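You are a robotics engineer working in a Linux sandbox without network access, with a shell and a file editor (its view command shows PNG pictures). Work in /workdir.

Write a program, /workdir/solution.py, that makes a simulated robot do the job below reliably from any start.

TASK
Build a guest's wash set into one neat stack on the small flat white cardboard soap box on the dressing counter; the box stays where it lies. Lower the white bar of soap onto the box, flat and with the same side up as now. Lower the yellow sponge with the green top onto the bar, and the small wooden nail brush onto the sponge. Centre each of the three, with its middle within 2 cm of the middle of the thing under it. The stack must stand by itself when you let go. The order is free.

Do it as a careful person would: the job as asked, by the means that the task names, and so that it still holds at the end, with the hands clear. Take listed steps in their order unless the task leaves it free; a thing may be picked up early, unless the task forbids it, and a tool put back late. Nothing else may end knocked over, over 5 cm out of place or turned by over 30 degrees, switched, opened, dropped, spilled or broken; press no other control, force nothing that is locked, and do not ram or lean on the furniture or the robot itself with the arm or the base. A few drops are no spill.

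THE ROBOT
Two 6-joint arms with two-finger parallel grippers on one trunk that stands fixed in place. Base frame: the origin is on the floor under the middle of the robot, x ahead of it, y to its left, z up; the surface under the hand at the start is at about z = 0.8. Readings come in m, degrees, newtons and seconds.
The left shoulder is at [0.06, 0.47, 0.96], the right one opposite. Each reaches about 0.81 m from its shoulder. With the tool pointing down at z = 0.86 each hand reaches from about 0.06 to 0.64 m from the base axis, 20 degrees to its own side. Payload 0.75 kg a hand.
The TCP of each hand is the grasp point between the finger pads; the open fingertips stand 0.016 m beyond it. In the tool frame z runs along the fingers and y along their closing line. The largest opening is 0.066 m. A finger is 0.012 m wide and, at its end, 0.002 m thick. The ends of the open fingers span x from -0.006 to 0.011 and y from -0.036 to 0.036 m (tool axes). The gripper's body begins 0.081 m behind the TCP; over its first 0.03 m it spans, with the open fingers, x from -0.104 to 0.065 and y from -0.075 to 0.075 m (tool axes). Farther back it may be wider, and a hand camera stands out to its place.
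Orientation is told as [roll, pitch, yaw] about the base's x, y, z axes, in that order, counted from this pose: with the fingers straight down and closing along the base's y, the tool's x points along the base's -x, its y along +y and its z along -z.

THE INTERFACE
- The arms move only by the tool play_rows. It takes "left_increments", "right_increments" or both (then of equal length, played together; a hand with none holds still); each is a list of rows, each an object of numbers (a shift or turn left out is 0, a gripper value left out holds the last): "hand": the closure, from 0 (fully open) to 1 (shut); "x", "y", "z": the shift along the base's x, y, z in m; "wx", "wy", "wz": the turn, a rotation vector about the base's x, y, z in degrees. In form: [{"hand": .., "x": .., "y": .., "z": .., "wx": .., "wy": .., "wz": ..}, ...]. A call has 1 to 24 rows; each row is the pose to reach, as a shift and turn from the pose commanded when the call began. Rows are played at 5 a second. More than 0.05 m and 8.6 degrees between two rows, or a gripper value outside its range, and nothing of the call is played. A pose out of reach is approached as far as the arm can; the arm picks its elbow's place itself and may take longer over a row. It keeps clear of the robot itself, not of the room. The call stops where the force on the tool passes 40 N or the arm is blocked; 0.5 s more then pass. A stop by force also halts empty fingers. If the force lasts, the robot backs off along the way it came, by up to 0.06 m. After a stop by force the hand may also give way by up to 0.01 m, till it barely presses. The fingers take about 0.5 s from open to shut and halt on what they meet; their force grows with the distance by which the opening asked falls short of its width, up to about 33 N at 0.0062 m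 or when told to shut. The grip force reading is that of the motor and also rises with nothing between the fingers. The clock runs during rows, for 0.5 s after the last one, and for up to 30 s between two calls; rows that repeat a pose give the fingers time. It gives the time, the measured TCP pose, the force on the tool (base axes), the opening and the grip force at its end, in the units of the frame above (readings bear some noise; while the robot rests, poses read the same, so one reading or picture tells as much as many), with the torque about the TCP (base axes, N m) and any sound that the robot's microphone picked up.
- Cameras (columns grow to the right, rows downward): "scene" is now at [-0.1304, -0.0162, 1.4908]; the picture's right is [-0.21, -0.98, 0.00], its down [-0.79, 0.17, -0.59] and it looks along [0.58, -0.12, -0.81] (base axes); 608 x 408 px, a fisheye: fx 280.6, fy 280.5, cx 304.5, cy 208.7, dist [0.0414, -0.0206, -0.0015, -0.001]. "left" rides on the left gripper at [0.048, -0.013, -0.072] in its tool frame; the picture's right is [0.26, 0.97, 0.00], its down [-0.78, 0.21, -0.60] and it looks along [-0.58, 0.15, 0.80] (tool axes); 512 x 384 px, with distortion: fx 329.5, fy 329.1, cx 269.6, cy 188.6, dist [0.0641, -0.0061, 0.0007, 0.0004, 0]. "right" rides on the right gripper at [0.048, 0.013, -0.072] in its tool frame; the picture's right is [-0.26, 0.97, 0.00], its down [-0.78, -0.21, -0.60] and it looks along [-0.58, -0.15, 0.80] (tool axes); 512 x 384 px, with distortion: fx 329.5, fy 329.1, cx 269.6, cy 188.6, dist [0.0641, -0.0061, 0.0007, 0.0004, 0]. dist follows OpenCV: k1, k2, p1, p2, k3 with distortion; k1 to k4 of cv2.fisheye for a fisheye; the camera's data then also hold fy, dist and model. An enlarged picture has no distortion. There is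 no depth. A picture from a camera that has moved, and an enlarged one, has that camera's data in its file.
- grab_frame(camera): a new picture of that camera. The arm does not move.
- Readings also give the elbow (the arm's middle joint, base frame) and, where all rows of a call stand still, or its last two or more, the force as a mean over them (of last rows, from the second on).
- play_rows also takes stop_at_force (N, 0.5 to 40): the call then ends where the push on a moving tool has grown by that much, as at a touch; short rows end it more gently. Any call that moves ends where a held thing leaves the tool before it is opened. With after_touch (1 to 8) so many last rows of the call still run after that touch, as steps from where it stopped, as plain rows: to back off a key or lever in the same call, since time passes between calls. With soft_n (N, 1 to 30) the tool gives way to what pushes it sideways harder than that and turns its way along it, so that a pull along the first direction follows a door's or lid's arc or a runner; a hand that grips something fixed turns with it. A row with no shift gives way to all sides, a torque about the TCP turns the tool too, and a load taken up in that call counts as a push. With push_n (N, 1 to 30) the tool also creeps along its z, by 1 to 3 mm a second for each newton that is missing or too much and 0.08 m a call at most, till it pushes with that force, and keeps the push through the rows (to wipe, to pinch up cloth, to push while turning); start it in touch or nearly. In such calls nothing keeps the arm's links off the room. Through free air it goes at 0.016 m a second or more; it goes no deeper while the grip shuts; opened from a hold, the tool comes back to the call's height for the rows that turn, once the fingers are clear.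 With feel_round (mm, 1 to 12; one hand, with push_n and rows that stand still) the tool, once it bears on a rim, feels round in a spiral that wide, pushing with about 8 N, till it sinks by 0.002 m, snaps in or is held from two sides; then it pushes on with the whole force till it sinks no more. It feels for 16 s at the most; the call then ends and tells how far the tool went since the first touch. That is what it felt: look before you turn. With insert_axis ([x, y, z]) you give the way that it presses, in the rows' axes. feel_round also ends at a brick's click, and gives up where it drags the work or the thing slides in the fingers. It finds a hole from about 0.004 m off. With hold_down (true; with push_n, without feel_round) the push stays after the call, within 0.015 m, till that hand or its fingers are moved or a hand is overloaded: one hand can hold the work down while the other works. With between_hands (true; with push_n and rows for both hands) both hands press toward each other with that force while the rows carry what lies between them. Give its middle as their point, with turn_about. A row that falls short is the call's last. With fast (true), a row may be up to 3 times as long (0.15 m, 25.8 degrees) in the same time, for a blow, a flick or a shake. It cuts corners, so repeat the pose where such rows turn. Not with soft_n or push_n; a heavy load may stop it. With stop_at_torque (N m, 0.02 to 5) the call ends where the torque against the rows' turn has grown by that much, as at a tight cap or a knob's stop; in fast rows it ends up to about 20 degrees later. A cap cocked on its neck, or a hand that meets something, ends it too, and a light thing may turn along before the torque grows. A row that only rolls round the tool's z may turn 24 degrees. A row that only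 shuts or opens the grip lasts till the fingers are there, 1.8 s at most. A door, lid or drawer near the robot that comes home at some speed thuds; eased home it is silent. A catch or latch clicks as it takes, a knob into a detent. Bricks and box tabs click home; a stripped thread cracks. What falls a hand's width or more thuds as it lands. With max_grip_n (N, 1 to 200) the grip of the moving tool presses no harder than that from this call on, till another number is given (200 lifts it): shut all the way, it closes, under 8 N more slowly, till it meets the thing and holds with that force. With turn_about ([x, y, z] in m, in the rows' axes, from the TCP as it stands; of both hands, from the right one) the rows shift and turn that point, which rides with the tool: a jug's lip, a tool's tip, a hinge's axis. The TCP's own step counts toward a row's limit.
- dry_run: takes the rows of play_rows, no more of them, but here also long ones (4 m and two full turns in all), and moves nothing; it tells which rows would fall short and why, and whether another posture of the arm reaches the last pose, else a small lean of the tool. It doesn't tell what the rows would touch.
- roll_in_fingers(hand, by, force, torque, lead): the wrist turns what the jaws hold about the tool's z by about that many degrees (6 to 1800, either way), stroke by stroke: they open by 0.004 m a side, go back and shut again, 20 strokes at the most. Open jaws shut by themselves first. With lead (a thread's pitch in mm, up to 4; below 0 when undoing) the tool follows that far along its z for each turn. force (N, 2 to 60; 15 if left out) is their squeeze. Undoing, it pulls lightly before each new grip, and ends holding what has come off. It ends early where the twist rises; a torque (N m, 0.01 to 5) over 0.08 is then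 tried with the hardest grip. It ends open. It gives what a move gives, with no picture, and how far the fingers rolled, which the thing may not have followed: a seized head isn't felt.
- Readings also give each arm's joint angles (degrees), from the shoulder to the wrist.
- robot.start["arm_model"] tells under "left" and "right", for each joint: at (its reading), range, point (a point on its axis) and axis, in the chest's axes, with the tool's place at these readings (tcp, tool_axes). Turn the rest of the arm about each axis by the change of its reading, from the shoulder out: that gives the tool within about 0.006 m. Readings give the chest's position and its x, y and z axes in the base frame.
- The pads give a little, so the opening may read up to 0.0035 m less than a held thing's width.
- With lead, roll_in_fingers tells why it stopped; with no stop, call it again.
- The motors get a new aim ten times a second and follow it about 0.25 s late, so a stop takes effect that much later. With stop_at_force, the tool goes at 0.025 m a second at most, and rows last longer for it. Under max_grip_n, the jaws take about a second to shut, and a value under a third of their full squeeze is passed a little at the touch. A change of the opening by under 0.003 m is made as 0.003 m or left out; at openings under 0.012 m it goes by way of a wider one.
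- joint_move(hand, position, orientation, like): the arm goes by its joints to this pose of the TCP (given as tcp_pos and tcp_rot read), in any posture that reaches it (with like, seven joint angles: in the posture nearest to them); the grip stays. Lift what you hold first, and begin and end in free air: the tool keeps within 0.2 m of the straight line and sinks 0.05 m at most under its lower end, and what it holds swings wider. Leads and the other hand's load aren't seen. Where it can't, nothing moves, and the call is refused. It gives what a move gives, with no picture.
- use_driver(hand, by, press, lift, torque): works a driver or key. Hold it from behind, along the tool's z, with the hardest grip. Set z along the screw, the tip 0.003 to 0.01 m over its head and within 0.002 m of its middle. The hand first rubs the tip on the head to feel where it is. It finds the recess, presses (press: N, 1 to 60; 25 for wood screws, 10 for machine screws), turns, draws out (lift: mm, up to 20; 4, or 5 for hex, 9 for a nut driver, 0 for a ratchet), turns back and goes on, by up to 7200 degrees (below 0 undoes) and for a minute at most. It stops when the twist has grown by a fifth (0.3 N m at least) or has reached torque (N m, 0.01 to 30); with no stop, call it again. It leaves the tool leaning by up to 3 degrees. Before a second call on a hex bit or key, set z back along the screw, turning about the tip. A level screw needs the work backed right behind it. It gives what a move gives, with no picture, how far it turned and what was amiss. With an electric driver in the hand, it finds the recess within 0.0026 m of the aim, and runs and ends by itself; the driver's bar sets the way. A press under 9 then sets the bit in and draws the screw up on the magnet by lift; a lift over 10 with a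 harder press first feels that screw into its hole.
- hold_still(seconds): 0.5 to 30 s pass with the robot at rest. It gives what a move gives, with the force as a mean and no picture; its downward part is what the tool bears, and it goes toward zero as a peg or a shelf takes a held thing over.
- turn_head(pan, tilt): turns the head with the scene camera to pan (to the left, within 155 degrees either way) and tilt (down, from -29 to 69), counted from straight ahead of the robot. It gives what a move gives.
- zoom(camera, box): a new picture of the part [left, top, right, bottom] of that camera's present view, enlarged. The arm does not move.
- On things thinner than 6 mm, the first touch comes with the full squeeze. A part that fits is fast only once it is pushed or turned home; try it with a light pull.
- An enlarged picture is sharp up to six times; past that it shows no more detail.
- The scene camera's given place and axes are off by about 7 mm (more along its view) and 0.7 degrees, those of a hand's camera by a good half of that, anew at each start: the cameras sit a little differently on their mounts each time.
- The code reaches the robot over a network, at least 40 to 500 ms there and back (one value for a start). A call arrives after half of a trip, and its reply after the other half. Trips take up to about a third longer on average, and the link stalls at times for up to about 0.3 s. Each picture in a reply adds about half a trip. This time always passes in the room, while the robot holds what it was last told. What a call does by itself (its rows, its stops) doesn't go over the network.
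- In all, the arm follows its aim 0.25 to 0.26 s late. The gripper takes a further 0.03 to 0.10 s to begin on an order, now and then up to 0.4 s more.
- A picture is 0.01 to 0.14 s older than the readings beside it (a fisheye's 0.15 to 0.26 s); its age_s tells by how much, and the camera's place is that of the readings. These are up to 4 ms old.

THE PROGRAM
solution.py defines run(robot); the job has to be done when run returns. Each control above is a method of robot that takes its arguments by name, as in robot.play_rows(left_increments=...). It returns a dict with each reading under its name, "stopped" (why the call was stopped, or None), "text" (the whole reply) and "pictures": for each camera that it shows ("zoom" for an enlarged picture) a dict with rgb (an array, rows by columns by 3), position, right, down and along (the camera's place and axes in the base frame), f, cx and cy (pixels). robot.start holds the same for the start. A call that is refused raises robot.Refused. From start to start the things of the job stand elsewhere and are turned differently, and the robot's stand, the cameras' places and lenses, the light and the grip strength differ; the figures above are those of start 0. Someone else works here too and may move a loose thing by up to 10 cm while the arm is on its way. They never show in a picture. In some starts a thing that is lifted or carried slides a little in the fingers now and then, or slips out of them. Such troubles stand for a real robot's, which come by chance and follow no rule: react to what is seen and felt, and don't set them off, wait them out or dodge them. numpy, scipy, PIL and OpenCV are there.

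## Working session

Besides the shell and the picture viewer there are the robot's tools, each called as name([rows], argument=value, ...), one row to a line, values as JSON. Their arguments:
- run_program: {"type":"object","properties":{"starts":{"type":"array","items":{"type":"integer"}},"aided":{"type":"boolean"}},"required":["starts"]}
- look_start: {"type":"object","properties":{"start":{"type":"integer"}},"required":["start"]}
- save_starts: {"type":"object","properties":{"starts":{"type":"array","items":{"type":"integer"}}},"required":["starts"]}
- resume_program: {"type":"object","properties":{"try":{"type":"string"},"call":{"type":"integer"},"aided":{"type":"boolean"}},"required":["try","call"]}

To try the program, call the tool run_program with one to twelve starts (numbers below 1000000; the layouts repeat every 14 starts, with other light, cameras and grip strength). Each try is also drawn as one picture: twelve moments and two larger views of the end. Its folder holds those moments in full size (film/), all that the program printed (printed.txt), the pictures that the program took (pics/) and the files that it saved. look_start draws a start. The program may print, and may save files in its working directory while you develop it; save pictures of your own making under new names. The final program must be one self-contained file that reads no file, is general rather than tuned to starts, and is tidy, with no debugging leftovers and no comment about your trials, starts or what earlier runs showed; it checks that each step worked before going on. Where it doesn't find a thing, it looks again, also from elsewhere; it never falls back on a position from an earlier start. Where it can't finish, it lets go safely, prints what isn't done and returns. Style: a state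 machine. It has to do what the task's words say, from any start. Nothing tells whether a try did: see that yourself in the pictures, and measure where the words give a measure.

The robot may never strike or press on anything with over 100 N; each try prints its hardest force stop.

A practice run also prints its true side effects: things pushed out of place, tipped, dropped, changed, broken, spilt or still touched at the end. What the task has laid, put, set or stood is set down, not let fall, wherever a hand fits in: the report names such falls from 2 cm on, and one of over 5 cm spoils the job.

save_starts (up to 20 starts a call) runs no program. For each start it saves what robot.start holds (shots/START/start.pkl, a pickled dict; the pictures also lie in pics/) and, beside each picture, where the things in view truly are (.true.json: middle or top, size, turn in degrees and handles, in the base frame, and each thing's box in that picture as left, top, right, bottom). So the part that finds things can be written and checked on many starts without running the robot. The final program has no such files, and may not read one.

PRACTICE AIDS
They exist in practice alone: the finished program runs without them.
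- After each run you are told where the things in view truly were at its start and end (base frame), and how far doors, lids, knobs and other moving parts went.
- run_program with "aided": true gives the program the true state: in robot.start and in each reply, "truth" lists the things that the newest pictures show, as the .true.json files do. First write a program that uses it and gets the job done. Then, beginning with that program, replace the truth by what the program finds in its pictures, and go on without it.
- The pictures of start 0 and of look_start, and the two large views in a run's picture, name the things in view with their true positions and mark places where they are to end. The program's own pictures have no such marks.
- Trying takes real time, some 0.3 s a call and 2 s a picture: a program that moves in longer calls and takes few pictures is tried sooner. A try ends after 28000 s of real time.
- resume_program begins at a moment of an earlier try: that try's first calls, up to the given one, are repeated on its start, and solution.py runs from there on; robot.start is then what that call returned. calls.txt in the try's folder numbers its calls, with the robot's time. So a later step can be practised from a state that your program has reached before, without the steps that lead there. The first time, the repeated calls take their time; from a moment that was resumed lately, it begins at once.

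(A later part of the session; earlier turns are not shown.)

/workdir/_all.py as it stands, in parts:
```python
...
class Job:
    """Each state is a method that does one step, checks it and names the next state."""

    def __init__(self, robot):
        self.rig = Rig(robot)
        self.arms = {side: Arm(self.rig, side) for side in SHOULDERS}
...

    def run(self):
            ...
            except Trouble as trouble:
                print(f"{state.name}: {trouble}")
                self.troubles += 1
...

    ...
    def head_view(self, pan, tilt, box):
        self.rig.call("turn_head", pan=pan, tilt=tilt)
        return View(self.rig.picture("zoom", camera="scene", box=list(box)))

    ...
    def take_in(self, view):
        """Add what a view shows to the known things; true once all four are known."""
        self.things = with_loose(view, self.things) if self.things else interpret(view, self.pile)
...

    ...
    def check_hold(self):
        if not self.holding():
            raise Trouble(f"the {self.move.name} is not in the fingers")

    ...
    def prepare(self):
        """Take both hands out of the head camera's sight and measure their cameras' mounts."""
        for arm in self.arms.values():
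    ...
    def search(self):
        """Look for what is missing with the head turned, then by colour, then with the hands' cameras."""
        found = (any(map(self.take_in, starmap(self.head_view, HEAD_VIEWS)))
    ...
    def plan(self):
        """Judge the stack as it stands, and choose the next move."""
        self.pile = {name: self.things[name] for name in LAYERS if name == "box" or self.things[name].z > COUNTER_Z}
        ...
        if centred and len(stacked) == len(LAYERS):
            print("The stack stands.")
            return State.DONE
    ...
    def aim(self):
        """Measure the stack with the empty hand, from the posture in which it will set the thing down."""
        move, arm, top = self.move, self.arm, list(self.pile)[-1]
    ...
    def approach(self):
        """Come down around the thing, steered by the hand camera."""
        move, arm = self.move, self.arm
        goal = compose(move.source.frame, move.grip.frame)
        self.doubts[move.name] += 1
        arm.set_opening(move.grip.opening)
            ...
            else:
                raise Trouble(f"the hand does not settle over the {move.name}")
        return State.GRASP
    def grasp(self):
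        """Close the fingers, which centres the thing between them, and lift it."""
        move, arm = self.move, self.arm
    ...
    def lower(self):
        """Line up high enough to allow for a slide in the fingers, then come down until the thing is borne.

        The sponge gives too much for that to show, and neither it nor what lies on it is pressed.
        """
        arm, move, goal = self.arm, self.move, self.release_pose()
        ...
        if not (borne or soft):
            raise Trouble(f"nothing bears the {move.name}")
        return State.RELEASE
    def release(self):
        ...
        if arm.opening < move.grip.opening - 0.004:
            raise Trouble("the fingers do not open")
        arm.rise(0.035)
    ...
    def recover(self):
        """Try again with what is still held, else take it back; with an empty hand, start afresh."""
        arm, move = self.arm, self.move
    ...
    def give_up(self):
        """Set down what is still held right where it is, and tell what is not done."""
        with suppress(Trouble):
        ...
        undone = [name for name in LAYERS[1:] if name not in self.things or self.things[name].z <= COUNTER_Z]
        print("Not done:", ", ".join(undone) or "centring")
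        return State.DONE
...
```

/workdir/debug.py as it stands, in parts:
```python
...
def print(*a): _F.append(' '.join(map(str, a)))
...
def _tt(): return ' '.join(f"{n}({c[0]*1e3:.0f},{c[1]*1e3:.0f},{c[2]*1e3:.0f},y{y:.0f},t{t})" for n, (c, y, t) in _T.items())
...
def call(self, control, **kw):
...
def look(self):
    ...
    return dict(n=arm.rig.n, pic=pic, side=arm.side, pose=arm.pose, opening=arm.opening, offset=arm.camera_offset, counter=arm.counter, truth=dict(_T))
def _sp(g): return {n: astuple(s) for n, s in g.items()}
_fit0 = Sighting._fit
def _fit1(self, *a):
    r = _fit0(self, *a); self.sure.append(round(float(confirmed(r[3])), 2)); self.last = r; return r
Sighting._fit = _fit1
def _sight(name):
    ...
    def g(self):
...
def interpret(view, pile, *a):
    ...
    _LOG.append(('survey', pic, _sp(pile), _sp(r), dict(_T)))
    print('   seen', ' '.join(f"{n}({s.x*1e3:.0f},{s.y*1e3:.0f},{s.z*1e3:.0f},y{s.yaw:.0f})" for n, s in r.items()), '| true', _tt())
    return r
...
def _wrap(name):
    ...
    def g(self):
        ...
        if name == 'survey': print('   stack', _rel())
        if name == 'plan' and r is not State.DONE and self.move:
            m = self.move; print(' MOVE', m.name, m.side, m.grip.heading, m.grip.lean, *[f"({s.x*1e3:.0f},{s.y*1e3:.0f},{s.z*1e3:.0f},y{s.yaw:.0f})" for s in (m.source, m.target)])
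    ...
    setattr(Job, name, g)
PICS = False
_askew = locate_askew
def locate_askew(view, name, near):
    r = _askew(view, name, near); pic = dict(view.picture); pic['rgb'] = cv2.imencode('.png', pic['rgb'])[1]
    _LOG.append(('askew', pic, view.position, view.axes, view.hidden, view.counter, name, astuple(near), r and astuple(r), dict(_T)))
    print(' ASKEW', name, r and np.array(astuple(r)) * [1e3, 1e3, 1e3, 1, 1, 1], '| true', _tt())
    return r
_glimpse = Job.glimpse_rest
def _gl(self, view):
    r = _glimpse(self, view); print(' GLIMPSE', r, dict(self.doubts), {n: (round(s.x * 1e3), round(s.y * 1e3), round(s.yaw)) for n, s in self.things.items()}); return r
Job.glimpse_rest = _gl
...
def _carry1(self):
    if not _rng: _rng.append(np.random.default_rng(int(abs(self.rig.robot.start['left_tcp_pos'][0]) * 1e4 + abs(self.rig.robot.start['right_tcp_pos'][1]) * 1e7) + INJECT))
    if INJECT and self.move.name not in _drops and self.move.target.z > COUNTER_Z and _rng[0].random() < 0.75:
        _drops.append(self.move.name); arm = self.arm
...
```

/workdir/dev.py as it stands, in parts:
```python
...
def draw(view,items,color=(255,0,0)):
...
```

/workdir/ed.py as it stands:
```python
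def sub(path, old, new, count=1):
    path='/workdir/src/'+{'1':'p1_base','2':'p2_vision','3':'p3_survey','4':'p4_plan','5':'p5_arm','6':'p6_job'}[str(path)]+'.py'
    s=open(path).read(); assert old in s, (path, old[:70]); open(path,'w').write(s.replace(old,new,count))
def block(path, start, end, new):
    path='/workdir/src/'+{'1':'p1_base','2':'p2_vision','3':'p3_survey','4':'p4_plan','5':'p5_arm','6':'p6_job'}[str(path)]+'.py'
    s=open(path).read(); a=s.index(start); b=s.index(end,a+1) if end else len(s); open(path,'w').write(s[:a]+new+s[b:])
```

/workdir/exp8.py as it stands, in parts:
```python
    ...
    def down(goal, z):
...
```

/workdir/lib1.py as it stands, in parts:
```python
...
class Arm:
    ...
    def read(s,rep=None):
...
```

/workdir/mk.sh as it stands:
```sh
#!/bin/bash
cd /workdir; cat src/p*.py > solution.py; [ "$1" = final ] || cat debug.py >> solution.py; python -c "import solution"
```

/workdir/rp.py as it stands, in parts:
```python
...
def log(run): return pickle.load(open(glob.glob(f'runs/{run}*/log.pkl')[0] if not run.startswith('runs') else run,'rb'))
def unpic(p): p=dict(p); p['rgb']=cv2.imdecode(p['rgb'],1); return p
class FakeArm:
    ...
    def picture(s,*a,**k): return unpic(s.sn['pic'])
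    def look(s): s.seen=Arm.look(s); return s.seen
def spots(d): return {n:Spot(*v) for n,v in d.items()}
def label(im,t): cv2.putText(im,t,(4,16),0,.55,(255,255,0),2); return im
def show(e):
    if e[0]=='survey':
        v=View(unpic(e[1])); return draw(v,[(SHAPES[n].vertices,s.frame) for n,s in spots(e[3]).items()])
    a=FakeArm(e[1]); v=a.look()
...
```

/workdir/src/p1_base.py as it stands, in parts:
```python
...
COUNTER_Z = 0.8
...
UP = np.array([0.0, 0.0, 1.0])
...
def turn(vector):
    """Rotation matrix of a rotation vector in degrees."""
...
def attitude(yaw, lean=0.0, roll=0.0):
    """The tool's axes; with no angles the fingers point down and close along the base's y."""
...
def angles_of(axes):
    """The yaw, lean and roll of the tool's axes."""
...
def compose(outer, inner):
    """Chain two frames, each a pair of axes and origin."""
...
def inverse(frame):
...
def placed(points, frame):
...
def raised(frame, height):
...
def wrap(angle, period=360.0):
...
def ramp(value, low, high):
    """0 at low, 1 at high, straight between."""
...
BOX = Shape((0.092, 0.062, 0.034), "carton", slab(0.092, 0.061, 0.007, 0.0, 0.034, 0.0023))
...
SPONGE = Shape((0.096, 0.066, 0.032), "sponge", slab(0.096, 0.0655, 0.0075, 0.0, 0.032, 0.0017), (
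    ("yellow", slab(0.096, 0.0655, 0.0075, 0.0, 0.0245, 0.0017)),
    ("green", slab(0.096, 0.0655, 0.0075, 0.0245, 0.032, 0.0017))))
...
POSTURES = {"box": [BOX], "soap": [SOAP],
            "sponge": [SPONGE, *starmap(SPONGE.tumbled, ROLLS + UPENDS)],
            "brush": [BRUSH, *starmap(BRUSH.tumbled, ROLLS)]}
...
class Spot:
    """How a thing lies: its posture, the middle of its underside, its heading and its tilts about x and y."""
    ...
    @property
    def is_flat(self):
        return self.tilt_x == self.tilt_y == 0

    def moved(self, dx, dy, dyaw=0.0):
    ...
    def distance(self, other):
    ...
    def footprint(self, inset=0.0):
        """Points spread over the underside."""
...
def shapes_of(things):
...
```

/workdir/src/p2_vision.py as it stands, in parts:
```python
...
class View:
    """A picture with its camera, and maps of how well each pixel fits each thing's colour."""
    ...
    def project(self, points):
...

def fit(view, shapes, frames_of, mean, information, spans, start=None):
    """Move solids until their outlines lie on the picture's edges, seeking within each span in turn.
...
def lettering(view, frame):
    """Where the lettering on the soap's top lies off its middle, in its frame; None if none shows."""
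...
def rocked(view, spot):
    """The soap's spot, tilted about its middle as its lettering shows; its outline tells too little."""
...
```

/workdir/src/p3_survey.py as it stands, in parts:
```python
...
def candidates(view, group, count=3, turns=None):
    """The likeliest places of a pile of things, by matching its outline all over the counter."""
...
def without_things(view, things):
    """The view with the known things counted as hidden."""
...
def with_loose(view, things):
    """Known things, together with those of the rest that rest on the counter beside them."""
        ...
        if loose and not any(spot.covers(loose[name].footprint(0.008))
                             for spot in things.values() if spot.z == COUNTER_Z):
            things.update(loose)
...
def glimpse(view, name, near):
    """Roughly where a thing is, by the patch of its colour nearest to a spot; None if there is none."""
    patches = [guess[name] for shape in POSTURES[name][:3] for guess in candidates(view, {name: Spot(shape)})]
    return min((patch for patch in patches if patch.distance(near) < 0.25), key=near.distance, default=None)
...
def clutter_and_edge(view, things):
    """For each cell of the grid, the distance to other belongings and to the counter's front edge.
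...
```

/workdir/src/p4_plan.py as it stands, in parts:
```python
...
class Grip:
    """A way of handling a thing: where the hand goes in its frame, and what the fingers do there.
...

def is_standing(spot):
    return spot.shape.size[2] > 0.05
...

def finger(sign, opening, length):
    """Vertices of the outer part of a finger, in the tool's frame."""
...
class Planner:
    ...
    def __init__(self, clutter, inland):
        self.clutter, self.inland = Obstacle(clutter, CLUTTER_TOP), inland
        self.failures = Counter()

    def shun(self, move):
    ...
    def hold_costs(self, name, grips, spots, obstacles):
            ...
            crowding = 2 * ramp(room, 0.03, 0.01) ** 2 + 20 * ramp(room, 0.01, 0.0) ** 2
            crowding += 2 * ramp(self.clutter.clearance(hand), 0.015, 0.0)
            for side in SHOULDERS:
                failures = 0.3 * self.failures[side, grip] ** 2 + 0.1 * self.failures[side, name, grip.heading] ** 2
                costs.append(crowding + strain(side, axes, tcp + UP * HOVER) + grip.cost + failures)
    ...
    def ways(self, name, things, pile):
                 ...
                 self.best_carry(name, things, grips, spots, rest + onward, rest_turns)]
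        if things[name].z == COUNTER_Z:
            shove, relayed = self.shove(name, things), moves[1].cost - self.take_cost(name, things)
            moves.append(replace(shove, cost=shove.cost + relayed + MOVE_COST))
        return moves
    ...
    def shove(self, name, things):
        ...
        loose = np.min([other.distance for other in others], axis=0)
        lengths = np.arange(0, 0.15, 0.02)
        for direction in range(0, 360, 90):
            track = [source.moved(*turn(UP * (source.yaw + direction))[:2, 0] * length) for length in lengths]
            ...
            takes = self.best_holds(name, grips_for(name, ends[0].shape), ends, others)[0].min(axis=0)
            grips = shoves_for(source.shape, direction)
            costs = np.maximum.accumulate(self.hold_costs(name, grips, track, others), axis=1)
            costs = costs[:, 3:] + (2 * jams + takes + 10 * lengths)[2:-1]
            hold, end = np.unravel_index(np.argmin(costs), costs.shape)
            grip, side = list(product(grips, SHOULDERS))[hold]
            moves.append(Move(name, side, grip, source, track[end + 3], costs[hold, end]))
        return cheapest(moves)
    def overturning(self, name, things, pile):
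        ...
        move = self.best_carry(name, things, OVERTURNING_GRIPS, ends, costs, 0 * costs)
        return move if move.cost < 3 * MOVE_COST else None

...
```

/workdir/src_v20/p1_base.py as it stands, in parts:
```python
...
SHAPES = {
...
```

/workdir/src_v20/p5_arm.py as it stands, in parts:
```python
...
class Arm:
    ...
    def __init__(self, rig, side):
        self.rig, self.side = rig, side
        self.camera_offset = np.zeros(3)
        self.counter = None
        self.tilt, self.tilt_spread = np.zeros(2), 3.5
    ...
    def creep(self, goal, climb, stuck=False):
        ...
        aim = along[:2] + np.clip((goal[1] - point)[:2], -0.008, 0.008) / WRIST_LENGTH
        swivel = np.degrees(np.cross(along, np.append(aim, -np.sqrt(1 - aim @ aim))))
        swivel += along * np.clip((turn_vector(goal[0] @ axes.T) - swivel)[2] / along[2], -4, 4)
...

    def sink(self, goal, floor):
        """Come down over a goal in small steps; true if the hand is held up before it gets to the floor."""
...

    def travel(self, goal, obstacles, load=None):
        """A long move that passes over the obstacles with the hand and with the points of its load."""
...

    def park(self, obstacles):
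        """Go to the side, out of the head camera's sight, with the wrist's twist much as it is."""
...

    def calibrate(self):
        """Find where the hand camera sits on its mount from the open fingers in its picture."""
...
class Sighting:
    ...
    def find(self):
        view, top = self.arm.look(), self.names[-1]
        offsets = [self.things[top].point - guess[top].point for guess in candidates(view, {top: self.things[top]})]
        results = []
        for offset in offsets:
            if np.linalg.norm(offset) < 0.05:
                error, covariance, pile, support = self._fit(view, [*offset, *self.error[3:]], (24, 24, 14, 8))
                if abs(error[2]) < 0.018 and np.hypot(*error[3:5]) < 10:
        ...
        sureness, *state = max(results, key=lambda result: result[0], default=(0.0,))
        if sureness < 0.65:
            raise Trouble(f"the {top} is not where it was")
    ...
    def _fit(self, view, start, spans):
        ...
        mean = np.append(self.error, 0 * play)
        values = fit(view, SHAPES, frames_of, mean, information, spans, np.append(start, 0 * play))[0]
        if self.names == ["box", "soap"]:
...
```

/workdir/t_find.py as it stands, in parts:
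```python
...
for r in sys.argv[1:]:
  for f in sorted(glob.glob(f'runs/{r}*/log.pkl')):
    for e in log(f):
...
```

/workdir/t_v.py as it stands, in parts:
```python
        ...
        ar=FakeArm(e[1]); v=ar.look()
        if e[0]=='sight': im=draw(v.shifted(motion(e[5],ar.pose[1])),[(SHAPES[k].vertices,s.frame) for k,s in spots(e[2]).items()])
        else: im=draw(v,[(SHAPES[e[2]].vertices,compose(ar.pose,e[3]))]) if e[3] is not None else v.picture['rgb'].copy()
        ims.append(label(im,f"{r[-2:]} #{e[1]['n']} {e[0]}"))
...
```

```bash
cd /workdir && cat > /tmp/e2.py <<'E'
import sys; sys.path.insert(0,'/workdir')
from ed import *
sub(1,'''    def is_flat(self):
        return self.tilt_x == self.tilt_y == 0
''','''    def is_standing(self):
        return self.shape.size[2] > 0.05

    @property
    def is_overturned(self):
        return np.hypot(self.tilt_x, self.tilt_y) > 90

    @property
    def is_stacked(self):
        return self.z > COUNTER_Z + 0.02 and not self.is_overturned
''')
sub(3,"patches = [guess[name] for shape in POSTURES[name][:3] for guess in candidates(view, {name: Spot(shape)})]",
      "patches = [guess[name] for guess in candidates(view, {name: Spot(POSTURES[name][0])})]")
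sub(3,"for spot in things.values() if spot.z == COUNTER_Z):","for spot in things.values() if not spot.is_stacked):")
block(4,'def is_standing(spot)','def finger(','''def shoves_for(spot, direction):
    """The fingers behind a thing; a standing sponge is best toppled from its green side, near its top."""
    size, ahead = spot.shape.size, turn(UP * direction)[:, 0]
    offset = -ahead * (np.abs(ahead) @ size / 2 + 0.028)
    greenward = sum(ahead @ vertices.mean(axis=0) for colour, vertices in spot.shape.parts if colour == "green")
    drawback = 10 * abs(ahead[0]) + 250 * max(greenward, 0) if spot.is_standing else 0.0
    return [Grip(direction + back, lean, tuple(offset[:2]), max(0.012, size[2] - 0.022), 0.024, cost + drawback)
            for back in (0, 180) for lean, cost in LEAN_COSTS.items()]


''')
sub(4,"        self.failures = Counter()\n","        self.low_clutter = Obstacle(clutter, COUNTER_Z + 0.02)\n        self.failures = Counter()\n")
sub(4,"            crowding += 2 * ramp(self.clutter.clearance(hand), 0.015, 0.0)\n","            crowding += 2 * ramp(self.clutter.clearance(hand), 0.015, 0.0)\n            crowding += 10 * ramp(self.low_clutter.clearance(hand), 0.008, 0.0)\n")
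sub(4,"        if things[name].z == COUNTER_Z:","        if not things[name].is_stacked:")
sub(4,"        lengths = np.arange(0, 0.15, 0.02)\n","        lengths, least = np.arange(0, 0.15, 0.02), 5 if source.is_standing else 3\n")
sub(4,"shoves_for(source.shape, direction)","shoves_for(source, direction)")
sub(4,"costs[:, 3:] + (2 * jams + takes + 10 * lengths)[2:-1]","costs[:, least:] + (2 * jams + takes + 10 * lengths)[least - 1:-1]")
sub(4,"track[end + 3]","track[least + end]")
sub(4,"3 * MOVE_COST else None","3 * MOVE_COST else self.aside(name, things, pile)")
# arm
sub(5,"        self.camera_offset = np.zeros(3)\n","        self.first_posture = list(rig.readings[f\"{side}_joint angles\"])\n        self.camera_offset = np.zeros(3)\n")
sub(5,"-np.sqrt(1 - aim @ aim)","-np.sqrt(max(1 - aim @ aim, 0.05))")
sub(5,'''    def sink(self, goal, floor):''','''    def line_up(self, goal, height):
        """Come down to a height over a goal."""
        for _ in range(6):
            self.creep(goal, min(0.0, goal[1][2] + height - self.pose[1][2]))
            miss = self.pose[1] - goal[1]
            if np.hypot(*miss[:2]) < 0.0015 and miss[2] < height + 0.004:
                break

    def sink(self, goal, floor):''')
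sub(5,'''    def travel(self, goal''','''    def steer(self, point):
        """Go straight to a point in small steps, each making up for how the hand trails its command."""
        for waypoint in np.linspace(self.pose[1], point, int(np.linalg.norm(point - self.pose[1]) / 0.007) + 2)[1:]:
            miss = waypoint - self.pose[1]
            if np.linalg.norm(miss) > 0.035:
                raise Trouble(f"the {self.side} hand is held up")
            self.glide((self.command[0], self.command[1] + np.clip(miss, -0.012, 0.012)))

    def travel(self, goal''')
block(5,'    def park(self, obstacles):','    def calibrate(self):','''    def parking_pose(self, most_twist):
        """At the side, out of the head camera's sight, with the wrist's twist much as it is."""
        heading = posture(self.side, *self.command)[1]
        twist = np.clip(wrap(angles_of(self.command[0])[0] - heading), -most_twist, most_twist)
        point = np.array([0.30, 0.9 * SHOULDERS[self.side][1], 1.04])
        return attitude(posture(self.side, attitude(0), point)[1] + twist), point

    def park(self, obstacles):
        self.travel(self.parking_pose(150), obstacles)

    def anchor(self):
        """Park by the joints, in the first posture, so that later shifts count from a known pose."""
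        axes, point = self.parking_pose(120)
        self.rig.call("joint_move", hand=self.side, position=point.tolist(),
                      orientation=angles_of(axes)[::-1].tolist(), like=self.first_posture)
        self.rig.commands[self.side] = axes, point

''')
sub(5,'''        offsets = [self.things[top].point - guess[top].point for guess in candidates(view, {top: self.things[top]})]
        results = []
        for offset in offsets:
''','''        results = []
        for guess in candidates(view, {top: self.things[top]}, turns=(-15, 0, 15)):
            offset = self.things[top].point - guess[top].point
''')
sub(5,"if sureness < 0.65:","if sureness < LIKELY:")
sub(5,"        values = fit(view, SHAPES, frames_of","        shapes = shapes_of(self.things)\n        values = fit(view, shapes, frames_of")
sub(5,"fit(view, SHAPES, frames_of","fit(view, shapes, frames_of")
E
python /tmp/e2.py; cat > src/p6_job.py <<'E'

# ------------------------------------------------------------------------------ state machine

HEAD_VIEWS = ((4, 48, (185, 130, 425, 290)), (-12, 52, (140, 90, 470, 310)), (22, 52, (140, 90, 470, 310)))
HAND_VIEWS = (("left", 0.31, 0.26), ("left", 0.31, 0.1), ("right", 0.31, -0.08))
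CENTRED = 0.016
DOUBTFUL = 2
MOST_TROUBLES = 16
MOST_MOVES = 30


class State(Enum):
    PREPARE = auto()
    SURVEY = auto()
    SEARCH = auto()
    PLAN = auto()
    SHOVE = auto()
    AIM = auto()
    APPROACH = auto()
    GRASP = auto()
    CARRY = auto()
    LOWER = auto()
    OVERTURN = auto()
    RELEASE = auto()
    RETREAT = auto()
    RECOVER = auto()
    GIVE_UP = auto()
    DONE = auto()


class Job:
    """Each state is a method that does one step, checks it and names the next state.

    Doubts count how often in a row a thing was not as it seemed; a doubtful one is moved before all else.
    """

    def __init__(self, robot):
        self.rig = Rig(robot)
        self.arms = {side: Arm(self.rig, side) for side in SHOULDERS}
        self.arm = self.arms["left"]
        self.things, self.pile, self.last_seen, self.doubts = {}, {"box": Spot(BOX)}, {}, Counter()
        self.overview = self.planner = self.move = self.sighting = self.aimed = self.held = None
        self.failed_states, self.moves, self.attempts = [], 0, 0

    def run(self):
        state = State.PREPARE
        while state is not State.DONE:
            try:
                state = getattr(self, state.name.lower())()
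            except Trouble as trouble:
                print(f"{state.name}: {trouble}")
                self.failed_states.append(state)
                state = State.RECOVER if len(self.failed_states) < 2 * MOST_TROUBLES else State.GIVE_UP

    # What the states share.

    def obstacles(self, without=None):
        if self.planner is None:
            return [everywhere(COUNTER_Z + 0.1)]
        return [everywhere(COUNTER_Z - 0.015), self.planner.clutter, *obstacles_of(self.things, without)]

    def head_view(self, pan, tilt, box):
        self.rig.call("turn_head", pan=pan, tilt=tilt)
        return View(self.rig.picture("zoom", camera="scene", box=list(box)))

    def hand_view(self, side, x, y):
        self.arm = self.arms[side]
        self.arm.travel((attitude(0, 10), np.array([x, y, 1.02])), self.obstacles())
        view = self.arm.look()
        self.arm.park(self.obstacles())
        return view

    def take_in(self, view):
        """Add what a view shows to the known things; true once all four are known."""
        self.things = with_loose(view, self.things) if self.things else interpret(view, self.pile)
        self.last_seen.update(self.things)
        return len(self.things) == len(LAYERS)

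    def glimpse_rest(self):
        """Take patches of colour for the things that lie askew; true if each has one."""
        things = self.things or with_loose(self.overview, {"box": self.last_seen["box"]})
        patches = {name: glimpse(without_things(self.overview, things), name, self.last_seen.get(name, things["box"]))
                   for name in LAYERS if name not in things}
        if None in patches.values():
            return False
        self.things = {**things, **patches}
        self.doubts |= Counter(dict.fromkeys(patches, DOUBTFUL))
        return True

    def begin(self, move):
        self.move, self.arm, self.aimed, self.attempts = move, self.arms[move.side], None, 0
        if not move.grip.force:
            return State.SHOVE
        return State.AIM if move.target.is_stacked else State.APPROACH

    def settle_over(self, pile, goal, height):
        """Find a pile from above and come down to a height over a goal pose on or beside it."""
        arm, top = self.arm, list(pile.values())[-1]
        sighting, middle = Sighting(arm, pile, self.things), top.point + UP * 0.6 * top.shape.size[2]
        high, low = raised(goal, height + 0.035), raised(goal, height)
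        arm.travel(peeking(high, middle), self.obstacles())
        sighting.find()
        for pose in (high, low):
            arm.glide(sighting.reading(peeking(pose, middle)))
            sighting.follow()
        sighting.fix_tilt()
        arm.glide(sighting.reading(low))
        return sighting

    def settle_beside(self, spot, goal):
        """Come over a goal pose, guided by the nearest thing beyond doubt if there is one near a spot."""
        known = [name for name in self.things.keys() - list(self.pile)[:-1]
                 if self.doubts[name] < DOUBTFUL and self.things[name].distance(spot) < 0.1]
        if not known:
            self.arm.travel(raised(goal, 0.05), self.obstacles())
            return Sighting(self.arm, {}, {})
        guide = min(known, key=lambda name: self.things[name].distance(spot))
        self.doubts[guide] += 1
        sighting = self.settle_over(self.pile if guide in self.pile else {guide: self.things[guide]}, goal, 0.05)
        self.doubts[guide] = 0
        return sighting

    def holding(self):
        return self.held is not None and self.move.grip.widths[0] < self.arm.opening < self.move.grip.widths[1]

    def check_hold(self):
        if not self.holding():
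            raise Trouble(f"the {self.move.name} is not in the fingers")

    def release_pose(self):
        return (self.aimed or self.sighting).reading(compose(self.move.target.frame, inverse(self.held)))

    # The states.

    def prepare(self):
        """Take both hands out of the head camera's sight and measure their cameras' mounts."""
        for arm in self.arms.values():
            self.arm = arm
            arm.park(self.obstacles())
            arm.anchor()
            for _ in range(2):
                if arm.calibrate():
                    break
                arm.glide((arm.command[0], arm.command[1] + [0.05, 0, 0]), 0.025)
        return State.SURVEY

    def survey(self):
        self.things, self.overview = {}, self.head_view(*HEAD_VIEWS[0])
        return State.PLAN if self.take_in(self.overview) else State.SEARCH

    def search(self):
        """Look for what is missing with the head turned, then by colour, then with the hands' cameras."""
        found = (any(map(self.take_in, starmap(self.head_view, HEAD_VIEWS)))
                 or self.move and self.glimpse_rest()
                 or any(map(self.take_in, starmap(self.hand_view, HAND_VIEWS)))
                 or self.last_seen and self.glimpse_rest())
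        return State.PLAN if found else State.GIVE_UP

    def plan(self):
        """Judge the stack as it stands, and choose the next move."""
        things = self.things
        self.planner = planner = self.planner or Planner(*clutter_and_edge(self.overview, things))
        self.pile = pile = {name: things[name] for name in LAYERS if name == "box" or things[name].is_stacked}
        *covered, top = pile
        centred = all(pile[lower].distance(pile[upper]) < CENTRED for lower, upper in zip(covered, LAYERS[1:]))
        if centred and top == LAYERS[-1]:
            print("The stack stands.")
            return State.DONE
        self.moves += 1
        if self.moves > MOST_MOVES or len(self.failed_states) > MOST_TROUBLES:
            return State.GIVE_UP
        unfit = [name for name in LAYERS[1:] if name not in covered
                 and (things[name].is_standing or self.doubts[name] >= DOUBTFUL)]
        if not unfit:
            return self.begin(planner.next_move(things, pile) if centred else planner.aside(top, things, pile))
        name = min(unfit, key=self.doubts.get)
        liftable = name == top and not things[name].is_standing and self.doubts[name] < 2 * DOUBTFUL
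        return self.begin(planner.aside(name, things, pile) if liftable else planner.shove(name, things))

    def shove(self):
        """Push a thing that stands, leans or has no room for the fingers, so that it lies flat and free."""
        move, arm = self.move, self.arm
        start, end = (compose(spot.frame, move.grip.frame) for spot in (move.source, move.target))
        arm.set_opening(move.grip.opening)
        sighting = self.settle_beside(move.source, start)
        self.doubts[move.name] += 1
        start, end = sighting.reading(start), sighting.reading(end)
        arm.line_up(start, 0.026)
        arm.sink(start, start[1][2])
        if arm.pose[1][2] > start[1][2] + 0.014:
            raise Trouble(f"the fingers do not get down behind the {move.name}")
        arm.steer(end[1])
        arm.steer(end[1] + (start[1] - end[1]) * 0.012 / move.source.distance(move.target))
        arm.rise(0.035)
        self.things[move.name], self.doubts[move.name] = move.target, 0
        return State.RETREAT

    def aim(self):
        """Measure the stack with the empty hand, from the posture in which it will set the thing down."""
        move, arm, top = self.move, self.arm, list(self.pile)[-1]
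        goal = compose(move.target.frame, move.grip.frame)
        self.doubts[top] += 1
        self.aimed = self.settle_over(self.pile, goal, 0.03)
        self.aimed.follow()
        pose = self.aimed.reading(goal)
        arm.creep(pose, min(0.0, pose[1][2] + 0.016 - arm.pose[1][2]))
        self.aimed.follow()
        self.doubts[top] = 0
        arm.rise(0.02)
        return State.APPROACH

    def approach(self):
        """Come down around the thing, steered by the hand camera.

        After a mishap the soap may lie upside down, which shows by its lack of lettering.
        """
        move, arm = self.move, self.arm
        goal = compose(move.source.frame, move.grip.frame)
        self.doubts[move.name] += 1
        arm.set_opening(move.grip.opening)
        pile = {**self.pile, move.name: move.source} if move.source.is_stacked else {move.name: move.source}
        self.sighting = sighting = self.settle_over(pile, goal, 0.05)
        sighting.follow()
        if move.name == "soap":
            self.move = replace(move, source=rocked(sighting.view, move.source))
            if self.failed_states and move.target.is_stacked and lettering(sighting.view, move.source.frame) is None:
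                print("The soap lies upside down.")
                arm.park(self.obstacles())
                return self.begin(self.planner.overturning("soap", self.things, self.pile))
        for height in (0.038, 0.028, 0.017, 0.007, 0.0):
            mark = raised(goal, height)
            for _ in range(5):
                pose = sighting.reading(mark)
                arm.creep(pose, min(0.0, pose[1][2] - arm.pose[1][2]))
                sighting.follow()
                along, across, above = (sighting.true(arm.pose)[1] - mark[1]) @ turn(UP * angles_of(goal[0])[0])
                if abs(across) < 0.002 and abs(along) < 0.003 and above < 0.003:
                    break
            else:
                raise Trouble(f"the hand does not settle over the {move.name}")
        return State.GRASP

    def grasp(self):
        """Close the fingers, which centres the thing between them, and lift it."""
        move, arm = self.move, self.arm
        axes, point = compose(inverse(self.sighting.true(arm.pose)), move.source.frame)
        self.held = axes, point - (axes @ move.grip.frame[1] + point) * [0, 1, 0]
        arm.set_opening(0.0, move.grip.force)
        self.check_hold()
        arm.rise(0.015)
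        self.check_hold()
        self.doubts[move.name] = 0
        return State.CARRY

    def carry(self):
        move, arm = self.move, self.arm
        if move.target.is_stacked:
            self.pile[move.name] = move.target
        load = placed(move.source.footprint(), compose(self.held, inverse(move.source.frame)))
        arm.travel(raised(self.release_pose(), 0.048), self.obstacles(move.name), load)
        self.check_hold()
        return State.OVERTURN if move.target.is_overturned else State.LOWER

    def lower(self):
        """Line up high enough to allow for a slide in the fingers, then come down until the thing is borne.

        The sponge gives too much for that to show, and neither it nor what lies on it is pressed.
        """
        arm, move, goal = self.arm, self.move, self.release_pose()
        arm.rise(goal[1][2] + 0.03 - arm.pose[1][2])
        arm.glide(raised(goal, 0.04))
        arm.line_up(goal, 0.022)
        soft = move.name == "sponge" or move.target.z > COUNTER_Z + 0.05
        borne = arm.sink(goal, goal[1][2] - (0.02 if not soft else 0.001 if self.aimed else 0.004))
        self.check_hold()
        if not (borne or soft):
            raise Trouble(f"nothing bears the {move.name}")
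        return State.RELEASE

    def overturn(self):
        """Stand the thing on its end, so that it comes to lie on its other face when it is let go."""
        arm, goal = self.arm, self.release_pose()
        arm.glide(raised(goal, 0.03))
        arm.steer(goal[1])
        self.check_hold()
        return State.RELEASE

    def release(self):
        move, arm = self.move, self.arm
        arm.let_go(move.grip.opening)
        self.held = None
        self.things[move.name] = move.target
        if arm.opening < move.grip.opening - 0.004:
            raise Trouble("the fingers do not open")
        arm.rise(0.035)
        return State.RETREAT

    def retreat(self):
        self.arm.park(self.obstacles())
        return State.SURVEY

    def recover(self):
        """Try again with what is still held, else take it back; with an empty hand, start afresh."""
        arm, move = self.arm, self.move
        if move is not None:
            self.planner.shun(move)
        if self.holding():
            self.attempts += 1
            if self.attempts > 1:
                self.move, self.aimed = replace(move, target=move.source), None
            arm.rise(0.015)
            return State.CARRY
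        if self.held is not None:
            self.held = None
            arm.set_opening(move.grip.opening)
        arm.rise(0.035)
        if self.failed_states[-1] is State.RETREAT:
            arm.anchor()
        return State.RETREAT if self.planner else State.PREPARE

    def give_up(self):
        """Set down what is still held right where it is, and tell what is not done."""
        with suppress(Trouble):
            if self.holding():
                self.arm.sink(self.arm.pose, COUNTER_Z)
                self.release()
        undone = [name for name in LAYERS[1:] if name not in self.things or not self.things[name].is_stacked]
        print("Not done:", ", ".join(undone) or "centring")
        return State.DONE


def run(robot):
    Job(robot).run()
E
python - <<'E'
s=open('/workdir/debug.py').read()
s=s.replace("def _sp(g): return {n: astuple(s) for n, s in g.items()}","def _sp(g): return {n: (s.x, s.y, s.z, s.yaw, s.tilt_x, s.tilt_y, POSTURES[n].index(s.shape)) for n, s in g.items()}")
s=s.replace('''{s.z*1e3:.0f},y{s.yaw:.0f})" for n, s in r.items())''','''{s.z*1e3:.0f},y{s.yaw:.0f},p{POSTURES[n].index(s.shape)})" for n, s in r.items())''')
a=s.index("_askew = locate_askew"); b=s.index("_glimpse = Job")
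s=s[:a]+s[b:]
s=s.replace("def _gl(self, view):\n    r = _glimpse(self, view)","def _gl(self):\n    r = _glimpse(self)")
a=s.index("        if name == 'plan' and r is not"); b=s.index("        return r\n    setattr(Job, name, g)")
s=s[:a]+"        if name == 'shove': self.arm.look(); print('   shoved', _tt())\n"+s[b:]
s=s.replace("PICS = False\n","""PICS = False
_begin = Job.begin
def _begin1(self, m):
    print(' MOVE', m.name + ('' if m.grip.force else '-SHOVE') + '-FLIP' * bool(m.target.is_overturned) + '-p%d' % POSTURES[m.name].index(m.source.shape) * (m.source.shape is not POSTURES[m.name][0]), m.side, m.grip.heading, m.grip.lean, f'c{m.cost:.0f}', *[f"({s.x*1e3:.0f},{s.y*1e3:.0f},{s.z*1e3:.0f},y{s.yaw:.0f})" for s in (m.source, m.target)])
    return _begin(self, m)
Job.begin = _begin1
""")
s=s.replace("self.move.target.z > COUNTER_Z and _rng","self.move.target.is_stacked and _rng")
open('/workdir/debug.py','w').write(s)
s=open('/workdir/rp.py').read()
s=s.replace("def spots(d): return {n:Spot(*v) for n,v in d.items()}","def spots(d): return {n:Spot(POSTURES[n][v[6] if len(v)>6 else 0],*v[:6]) for n,v in d.items()}")
s=s.replace("(SHAPES[n].vertices,s.frame)","(s.shape.vertices,s.frame)").replace("SHAPES[e[2]]","POSTURES[e[2]][0]")
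open('/workdir/rp.py','w').write(s)
s=open('/workdir/t_v.py').read().replace("SHAPES[k].vertices","s.shape.vertices").replace("SHAPES[e[2]]","POSTURES[e[2]][0]"); open('/workdir/t_v.py','w').write(s)
E
cat > t_plan.py <<'E'
from dev import *
import time,sys
D=load()
for k in list(D)[:int(sys.argv[1]) if len(sys.argv)>1 else 99]:
    v=View(D[k][0]['pic']); T=interpret(v,{'box':Spot(BOX)})
    P=Planner(*clutter_and_edge(v,T)); pile={'box':T['box']}; t=time.process_time(); print(k,end=': ')
    for i in range(9):
        m=P.next_move(T,pile)
        c=[P.hold_costs(m.name,[m.grip],[s],obstacles_of(T,m.name))[int(m.side=='right'),0] for s in (m.source,m.target)]; T[m.name]=m.target
        st=lambda s:posture(m.side,*raised(compose(s.frame,m.grip.frame),HOVER))
        print(f'[{m.name[:3]}{"" if m.grip.force else "-SHOVE"} {m.side[0]}{m.grip.lean} {c[0]:.1f}/{c[1]:.1f} b{min(st(m.source)[2],st(m.target)[2]):.0f}',end=' ')
        if m.target.is_stacked: print(f's{wrap(m.target.yaw-list(pile.values())[-1].yaw,180):.0f}]',end=' '); pile[m.name]=m.target
        else: print(f'({m.target.x:.2f},{m.target.y:.2f})]',end=' ')
        if len(pile)==4: break
    print(round(time.process_time()-t,1))
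E
./mk.sh && python t_plan.py
```

```text
3: [soa r20 0.0/0.4 b67 (0.46,-0.05)] [soa l28 1.8/2.2 b49 s0] [spo l13 0.1/0.0 b79 (0.36,0.32)] [spo l13 0.0/0.6 b61 s0] [bru r20 0.0/0.0 b53 (0.34,-0.05)] [bru l20 0.0/1.5 b64 s0] 4.0
1: [bru-SHOVE r10 1.2/1.1 b82 (0.50,-0.10)] [soa l28 0.5/2.4 b70 s0] [spo l13 0.0/0.7 b80 s0] [bru r20 0.0/0.0 b53 (0.34,-0.05)] [bru l20 0.0/1.5 b64 s0] 3.8
2: [bru r10 3.9/0.3 b76 (0.34,0.04)] [soa r20 0.2/0.1 b61 (0.45,-0.01)] [soa l28 0.1/2.1 b55 s0] [spo l13 0.0/0.7 b81 s0] [bru l20 0.0/1.5 b55 s0] 3.5
23: [soa r28 5.2/0.1 b49 (0.39,-0.05)] [soa l28 0.1/2.3 b58 s0] [spo l13 0.0/1.6 b75 s0] [bru l20 1.1/1.7 b52 s0] 2.4
25: [bru l20 4.3/0.0 b52 (0.34,0.28)] [soa l28 0.2/2.4 b52 s0] [spo l13 0.0/0.7 b74 s0] [bru l20 0.0/1.5 b52 s0] 2.8
26: [soa l20 0.0/2.4 b67 s0] [spo l13 0.0/0.6 b71 s0] [bru r20 0.0/0.0 b63 (0.45,-0.05)] [bru l35 0.3/4.4 b48 s0] 1.9
27: [soa r28 0.1/0.1 b57 (0.36,0.08)] [soa l20 0.0/2.1 b53 s0] [spo l13 0.0/0.8 b80 s0] [bru l28 0.1/1.7 b68 s0] 3.0
4: [soa l35 3.9/2.9 b39 s10] [spo l13 0.0/0.7 b83 s0] [bru r20 0.0/0.0 b59 (0.42,-0.07)] [bru l35 0.3/2.3 b46 s0] 2.5
5: [soa r20 0.6/0.0 b55 (0.37,-0.07)] [soa l28 0.1/2.1 b58 s0] [spo l13 0.6/0.0 b50 (0.39,0.20)] [spo l13 0.0/2.7 b65 s0] [bru l20 0.0/1.6 b66 s0] 3.6
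6: [soa r20 0.0/0.0 b58 (0.34,0.04)] [soa l20 0.0/2.2 b54 s0] [spo l13 0.0/1.5 b73 s-10] [bru l28 0.2/1.7 b67 s0] 3.0
7: [soa l28 1.1/2.1 b47 s0] [spo l13 0.0/0.6 b76 s0] [bru l20 0.0/1.5 b65 s0] 2.2
```

```bash
cd /workdir && python - <<'E'
from ed import *
sub(4,"shove.cost + relayed + MOVE_COST","shove.cost + relayed + 2 * MOVE_COST")
E
python t_plan.py 2; cat > t_po.py <<'E'
from rp import *
import sys,glob,time
import _all
R=[]
_l=_all.likeness
def lk(view,group,support):
    r=_l(view,group,support); n,s=list(group.items())[-1]; R.append((n,len(group),POSTURES[n].index(s.shape),r)); return r
_all.likeness=lk
if '-a' in sys.argv: _all.CERTAIN=2
for r in [a for a in sys.argv[1:] if a[0]!='-']:
  for f in sorted(glob.glob(f'runs/{r}*/log.pkl')):
    last=None; print('==',f[5:-8])
    for e in log(f):
        if e[0]!='survey' or e[1].get('model')=='radial': continue
        T=e[4]; key=[(c[0]*200).round().tolist() for c in T.values()]
        if key==last: continue
        last=key; R.clear(); t=time.process_time()
        S=interpret(View(unpic(e[1])),spots(e[2])); o=[]
        off=S['box'].point-T['box'][0] if 'box' in S else 0
        for n in LAYERS[1:]:
            tl=T[n][2]; odd=abs(float(tl))>3
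            if n not in S: o.append(f'{n} MISSING t{tl}'); continue
            p=POSTURES[n].index(S[n].shape); d=(S[n].point-T[n][0]-off)*1e3
            if n=='soap' and not odd and abs(d[:2]).max()<4: continue
            L=[max([x[3] for x in R if x[0]==n and x[2]==k and (x[1]>1)==S[n].is_stacked],default=0) for k in range(len(POSTURES[n]))]
            o.append(f"{n[:3]}{'^'*S[n].is_stacked} p{p} t{tl} d{d[0]:.0f},{d[1]:.0f} "+'/'.join('%.0f'%(100*l) for l in L if l or '-a' in sys.argv))
        print('  ',' | '.join(o),'%.0fs'%(time.process_time()-t))
E
python t_po.py -a 021 020_start39 020_start37 020_start28 020_start33
```

```text
3: [soa r20 0.0/0.4 b67 (0.46,-0.05)] [soa l28 1.8/2.2 b49 s0] [spo l13 0.1/0.0 b79 (0.36,0.32)] [spo l13 0.0/0.6 b61 s0] [bru r20 0.0/0.0 b53 (0.34,-0.05)] [bru l20 0.0/1.5 b64 s0] 4.0
1: [bru r20 5.6/0.4 b60 (0.34,0.08)] [soa l28 1.0/2.4 b70 s0] [spo l13 0.0/0.7 b80 s0] [bru l20 0.0/1.5 b84 s0] 2.7
== 021_start25Traceback (most recent call last):
  File "/workdir/t_po.py", line 26, in <module>
    o.append(f"{n[:3]}{'^'*S[n].is_stacked} p{p} t{tl} d{d[0]:.0f},{d[1]:.0f} "+'/'.join('%.0f'%(100*l) for l in L if l or '-a' in sys.argv))
                       ~~~^~~~~~~~~~~~~~~~
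TypeError: can't multiply sequence by non-int of type 'numpy.bool'
```

```bash
cd /workdir && sed -i "s/'^'\*S\[n\].is_stacked/'^'*int(S[n].is_stacked)/" t_po.py && python t_po.py -a 021 020_start39 020_start37 020_start28 020_start33
```

```text
== 021_start25
   spo p0 t+0 d1,1 86/56/31/33/50/41 | bru p0 t0 d-1,-1 98/68/52/57 1s
   spo p3 t+16 d-0,-1 40/39/65/91/44/37 | bru p3 t90 d2,15 58/45/82/82 1s
== 021_start26
   spo p0 t+0 d0,2 83/50/28/34/49/34 | bru p0 t0 d-2,-1 97/67/25/28 1s
   soa p0 t169 d1,3 100 | spo p0 t+0 d0,2 83/50/28/34/49/34 | bru p0 t0 d-2,-2 97/67/24/28 1s
   soa p0 t169 d1,3 100 | spo p0 t+0 d-0,2 83/49/28/34/49/34 | bru p1 t180 d-2,5 56/72/52/57 1s
== 021_start35
   spo p0 t+0 d0,-2 89/59/38/41/52/41 | bru p0 t0 d2,1 96/67/52/56 1s
   spo p3 t+16 d-1,-3 39/41/66/84/50/36 | bru p0 t0 d2,1 97/67/52/55 1s
== 020_start39
   spo p0 t+0 d1,2 86/52/29/32/49/38 | bru p0 t0 d-2,-1 98/68/61/57 1s
   spo p0 t+0 d1,2 86/52/29/32/48/37 | brush MISSING t77 1s
== 020_start37
   spo p0 t+0 d2,-1 91/62/28/39/41/30 | bru p0 t0 d1,-1 98/65/38/38 1s
   spo p0 t+0 d3,-1 91/62/30/39/49/39 | bru p0 t0 d1,-1 97/65/40/40 1s
   spo p0 t+0 d3,-1 91/61/30/38/48/38 | bru p0 t0 d1,-1 97/65/39/38 1s
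   spo p0 t+0 d3,-1 91/62/30/39/49/39 | bru p0 t0 d2,-1 97/65/41/40 1s
   spo p3 t+16 d2,-2 72/67/62/91/53/29 | bru p0 t0 d2,-1 97/65/40/39 4s
== 020_start28
   soa p0 t0 d-6,-2 100 | spo p0 t+0 d-3,2 94/77/39/43/45/41 | bru p0 t0 d-7,-1 98/68/25/28 1s
   soa p0 t0 d-5,-2 99 | spo p0 t+0 d-3,2 94/78/37/43/46/42 | bru p0 t0 d-7,-1 98/68/25/29 1s
   spo p0 t+0 d-3,3 89/72/50/51/52/53 | bru p0 t0 d-6,-1 98/68/25/28 1s
   spo p0 t+0 d-3,3 91/73/49/51/53/53 | bru p0 t0 d-6,-0 98/67/26/29 1s
   spo p0 t+0 d-2,3 90/73/50/52/51/52 | bru p0 t0 d-6,-0 98/68/0/0 1s
   spo p0 t+0 d-4,2 91/77/40/41/54/54 | bru p0 t0 d-6,-1 98/68/25/28 1s
   sponge MISSING t+33 | bru p0 t0 d-6,-0 98/68/25/28 1s
   soa^ p0 t11 d2,0 97 | sponge MISSING t+33 | bru p0 t0 d-5,-0 98/68/60/57 2s
== 020_start33
   soa p0 t0 d-4,-5 98 | spo p0 t+0 d-6,-1 95/61/34/40/60/39 | bru p0 t0 d-8,-3 98/62/64/57 1s
   soa p0 t0 d-8,-5 99 | spo p0 t+0 d-6,-1 96/62/35/39/62/40 | bru p0 t0 d-8,-3 99/63/40/39 1s
   soap MISSING t48 | spo p0 t+0 d-6,-1 95/60/34/39/60/36 | bru p0 t0 d-8,-4 98/62/63/57 1s
   soap MISSING t48 | spo p0 t+0 d-6,-1 97/62/41/51/59/46 | bru p0 t0 d-7,-4 98/65/53/59 1s
```

```bash
cd /workdir && cat > t_mp.py <<'E'
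from rp import *
ims=[]
for r,k,n in (('021_start25',-1,'brush'),('020_start39',1,'brush'),('021_start26',-1,'brush'),('020_start28',-1,'sponge'),('021_start26',0,'sponge')):
    e=[e for e in log(r) if e[0]=='survey' and e[1].get('model')!='radial'][k]; v=View(unpic(e[1])); T=e[4]
    S=interpret(v,spots(e[2])); off=(S['box'].point-T['box'][0])*[1,1,0]
    c=v.project(T[n][0]+off).astype(int); cut=lambda i:cv2.resize(np.ascontiguousarray(i[c[1]-55:c[1]+55,c[0]-55:c[0]+55]),(275,275),interpolation=cv2.INTER_CUBIC)
    it=[]
    for sh in ([POSTURES[n][2],POSTURES[n][3]] if n=='brush' and r!='021_start26' else [POSTURES[n][1]] if n=='brush' else POSTURES[n][4:] if k else [SPONGE]):
        s=Spot(sh,*(T[n][0]+off)[:2],.8,T[n][1]); it+=[(p,s.frame) for _,p in sh.parts]; break
    a,b=('wood','print') if n=='brush' else ('green','yellow')
    ims+=[cut(v.picture['rgb']),cut(draw(v,it)),cut((np.dstack([v.maps[a],v.maps[b],0*v.maps[a]])*255).astype('u1'))]
    print(r,T[n])
sheet([ims[3*i+j] for j in range(3) for i in range(5)],5,'v/a.png',gamma=0.8)
E
python t_mp.py
```

```text
021_start25 (array([0.46, 0.06, 0.82]), -11.0, 90)
020_start39 (array([0.48, 0.02, 0.82]), 27.0, 77)
021_start26 (array([0.58, 0.38, 0.82]), -130.0, 180)
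020_start28 (array([0.36, 0.21, 0.85]), np.float64(-3.503531644784462), '+33')
021_start26 (array([0.41, 0.17, 0.82]), np.float64(180.0), '+0')
```

View /workdir/v/a.png

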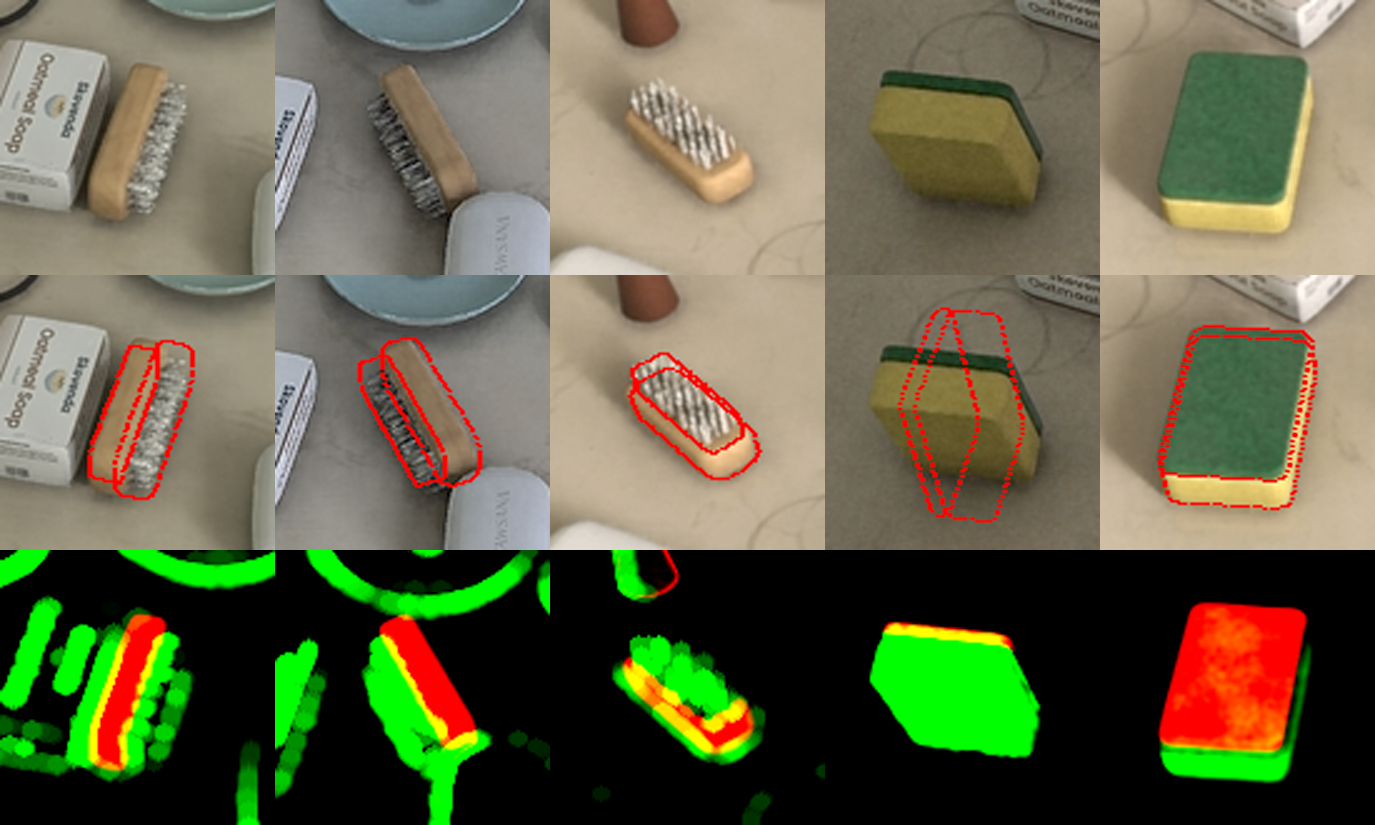

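```bash
cd /workdir && cat > t_mp2.py <<'E'
from rp import *
import sys
def br(v):
    light=v.tones[2].astype('f4'); k=int(0.004*v.pixels_per_m)*2+1
    g=np.dstack([cv2.Sobel(light,cv2.CV_32F,1,0,scale=1/8),cv2.Sobel(light,cv2.CV_32F,0,1,scale=1/8)])
    a=np.sqrt(np.maximum(cv2.cornerMinEigenVal(light,k),0))
    fine=np.abs(light-cv2.GaussianBlur(light,(0,0),max(1.2,0.0012*v.pixels_per_m)))
    from scipy.ndimage import median_filter
    b=median_filter(fine,k+2)
    return a,b
ims=[]
V=[]
for r,k in (('021_start25',-1),('020_start39',1),('021_start26',-1)):
    e=[e for e in log(r) if e[0]=='survey' and e[1].get('model')!='radial'][k]; v=View(unpic(e[1])); T=e[4]
    S=interpret(v,spots(e[2])); off=(S['box'].point-T['box'][0])*[1,1,0]; V.append((v,v.project(T['brush'][0]+off).astype(int),55))
for e in [e for e in log('021_start26') if e[0]=='pic' and e[2]=='brush'][::2]: V.append((FakeArm(e[1]).look(),(275,150),130))
for v,c,h in V:
    cut=lambda i:cv2.resize(np.ascontiguousarray(i[c[1]-h:c[1]+h,c[0]-h:c[0]+h]),(250,250),interpolation=cv2.INTER_LINEAR)
    a,b=br(v); ims+=[cut(v.picture['rgb']),cut((ramp(a,0,0.05)*255).astype('u1')),cut((ramp(b,0,0.04)*255).astype('u1'))]
sheet([ims[3*i+j] for j in range(3) for i in range(5)],5,'v/a.png',gamma=1)
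E
python t_mp2.py
```

```text
(no output)
```

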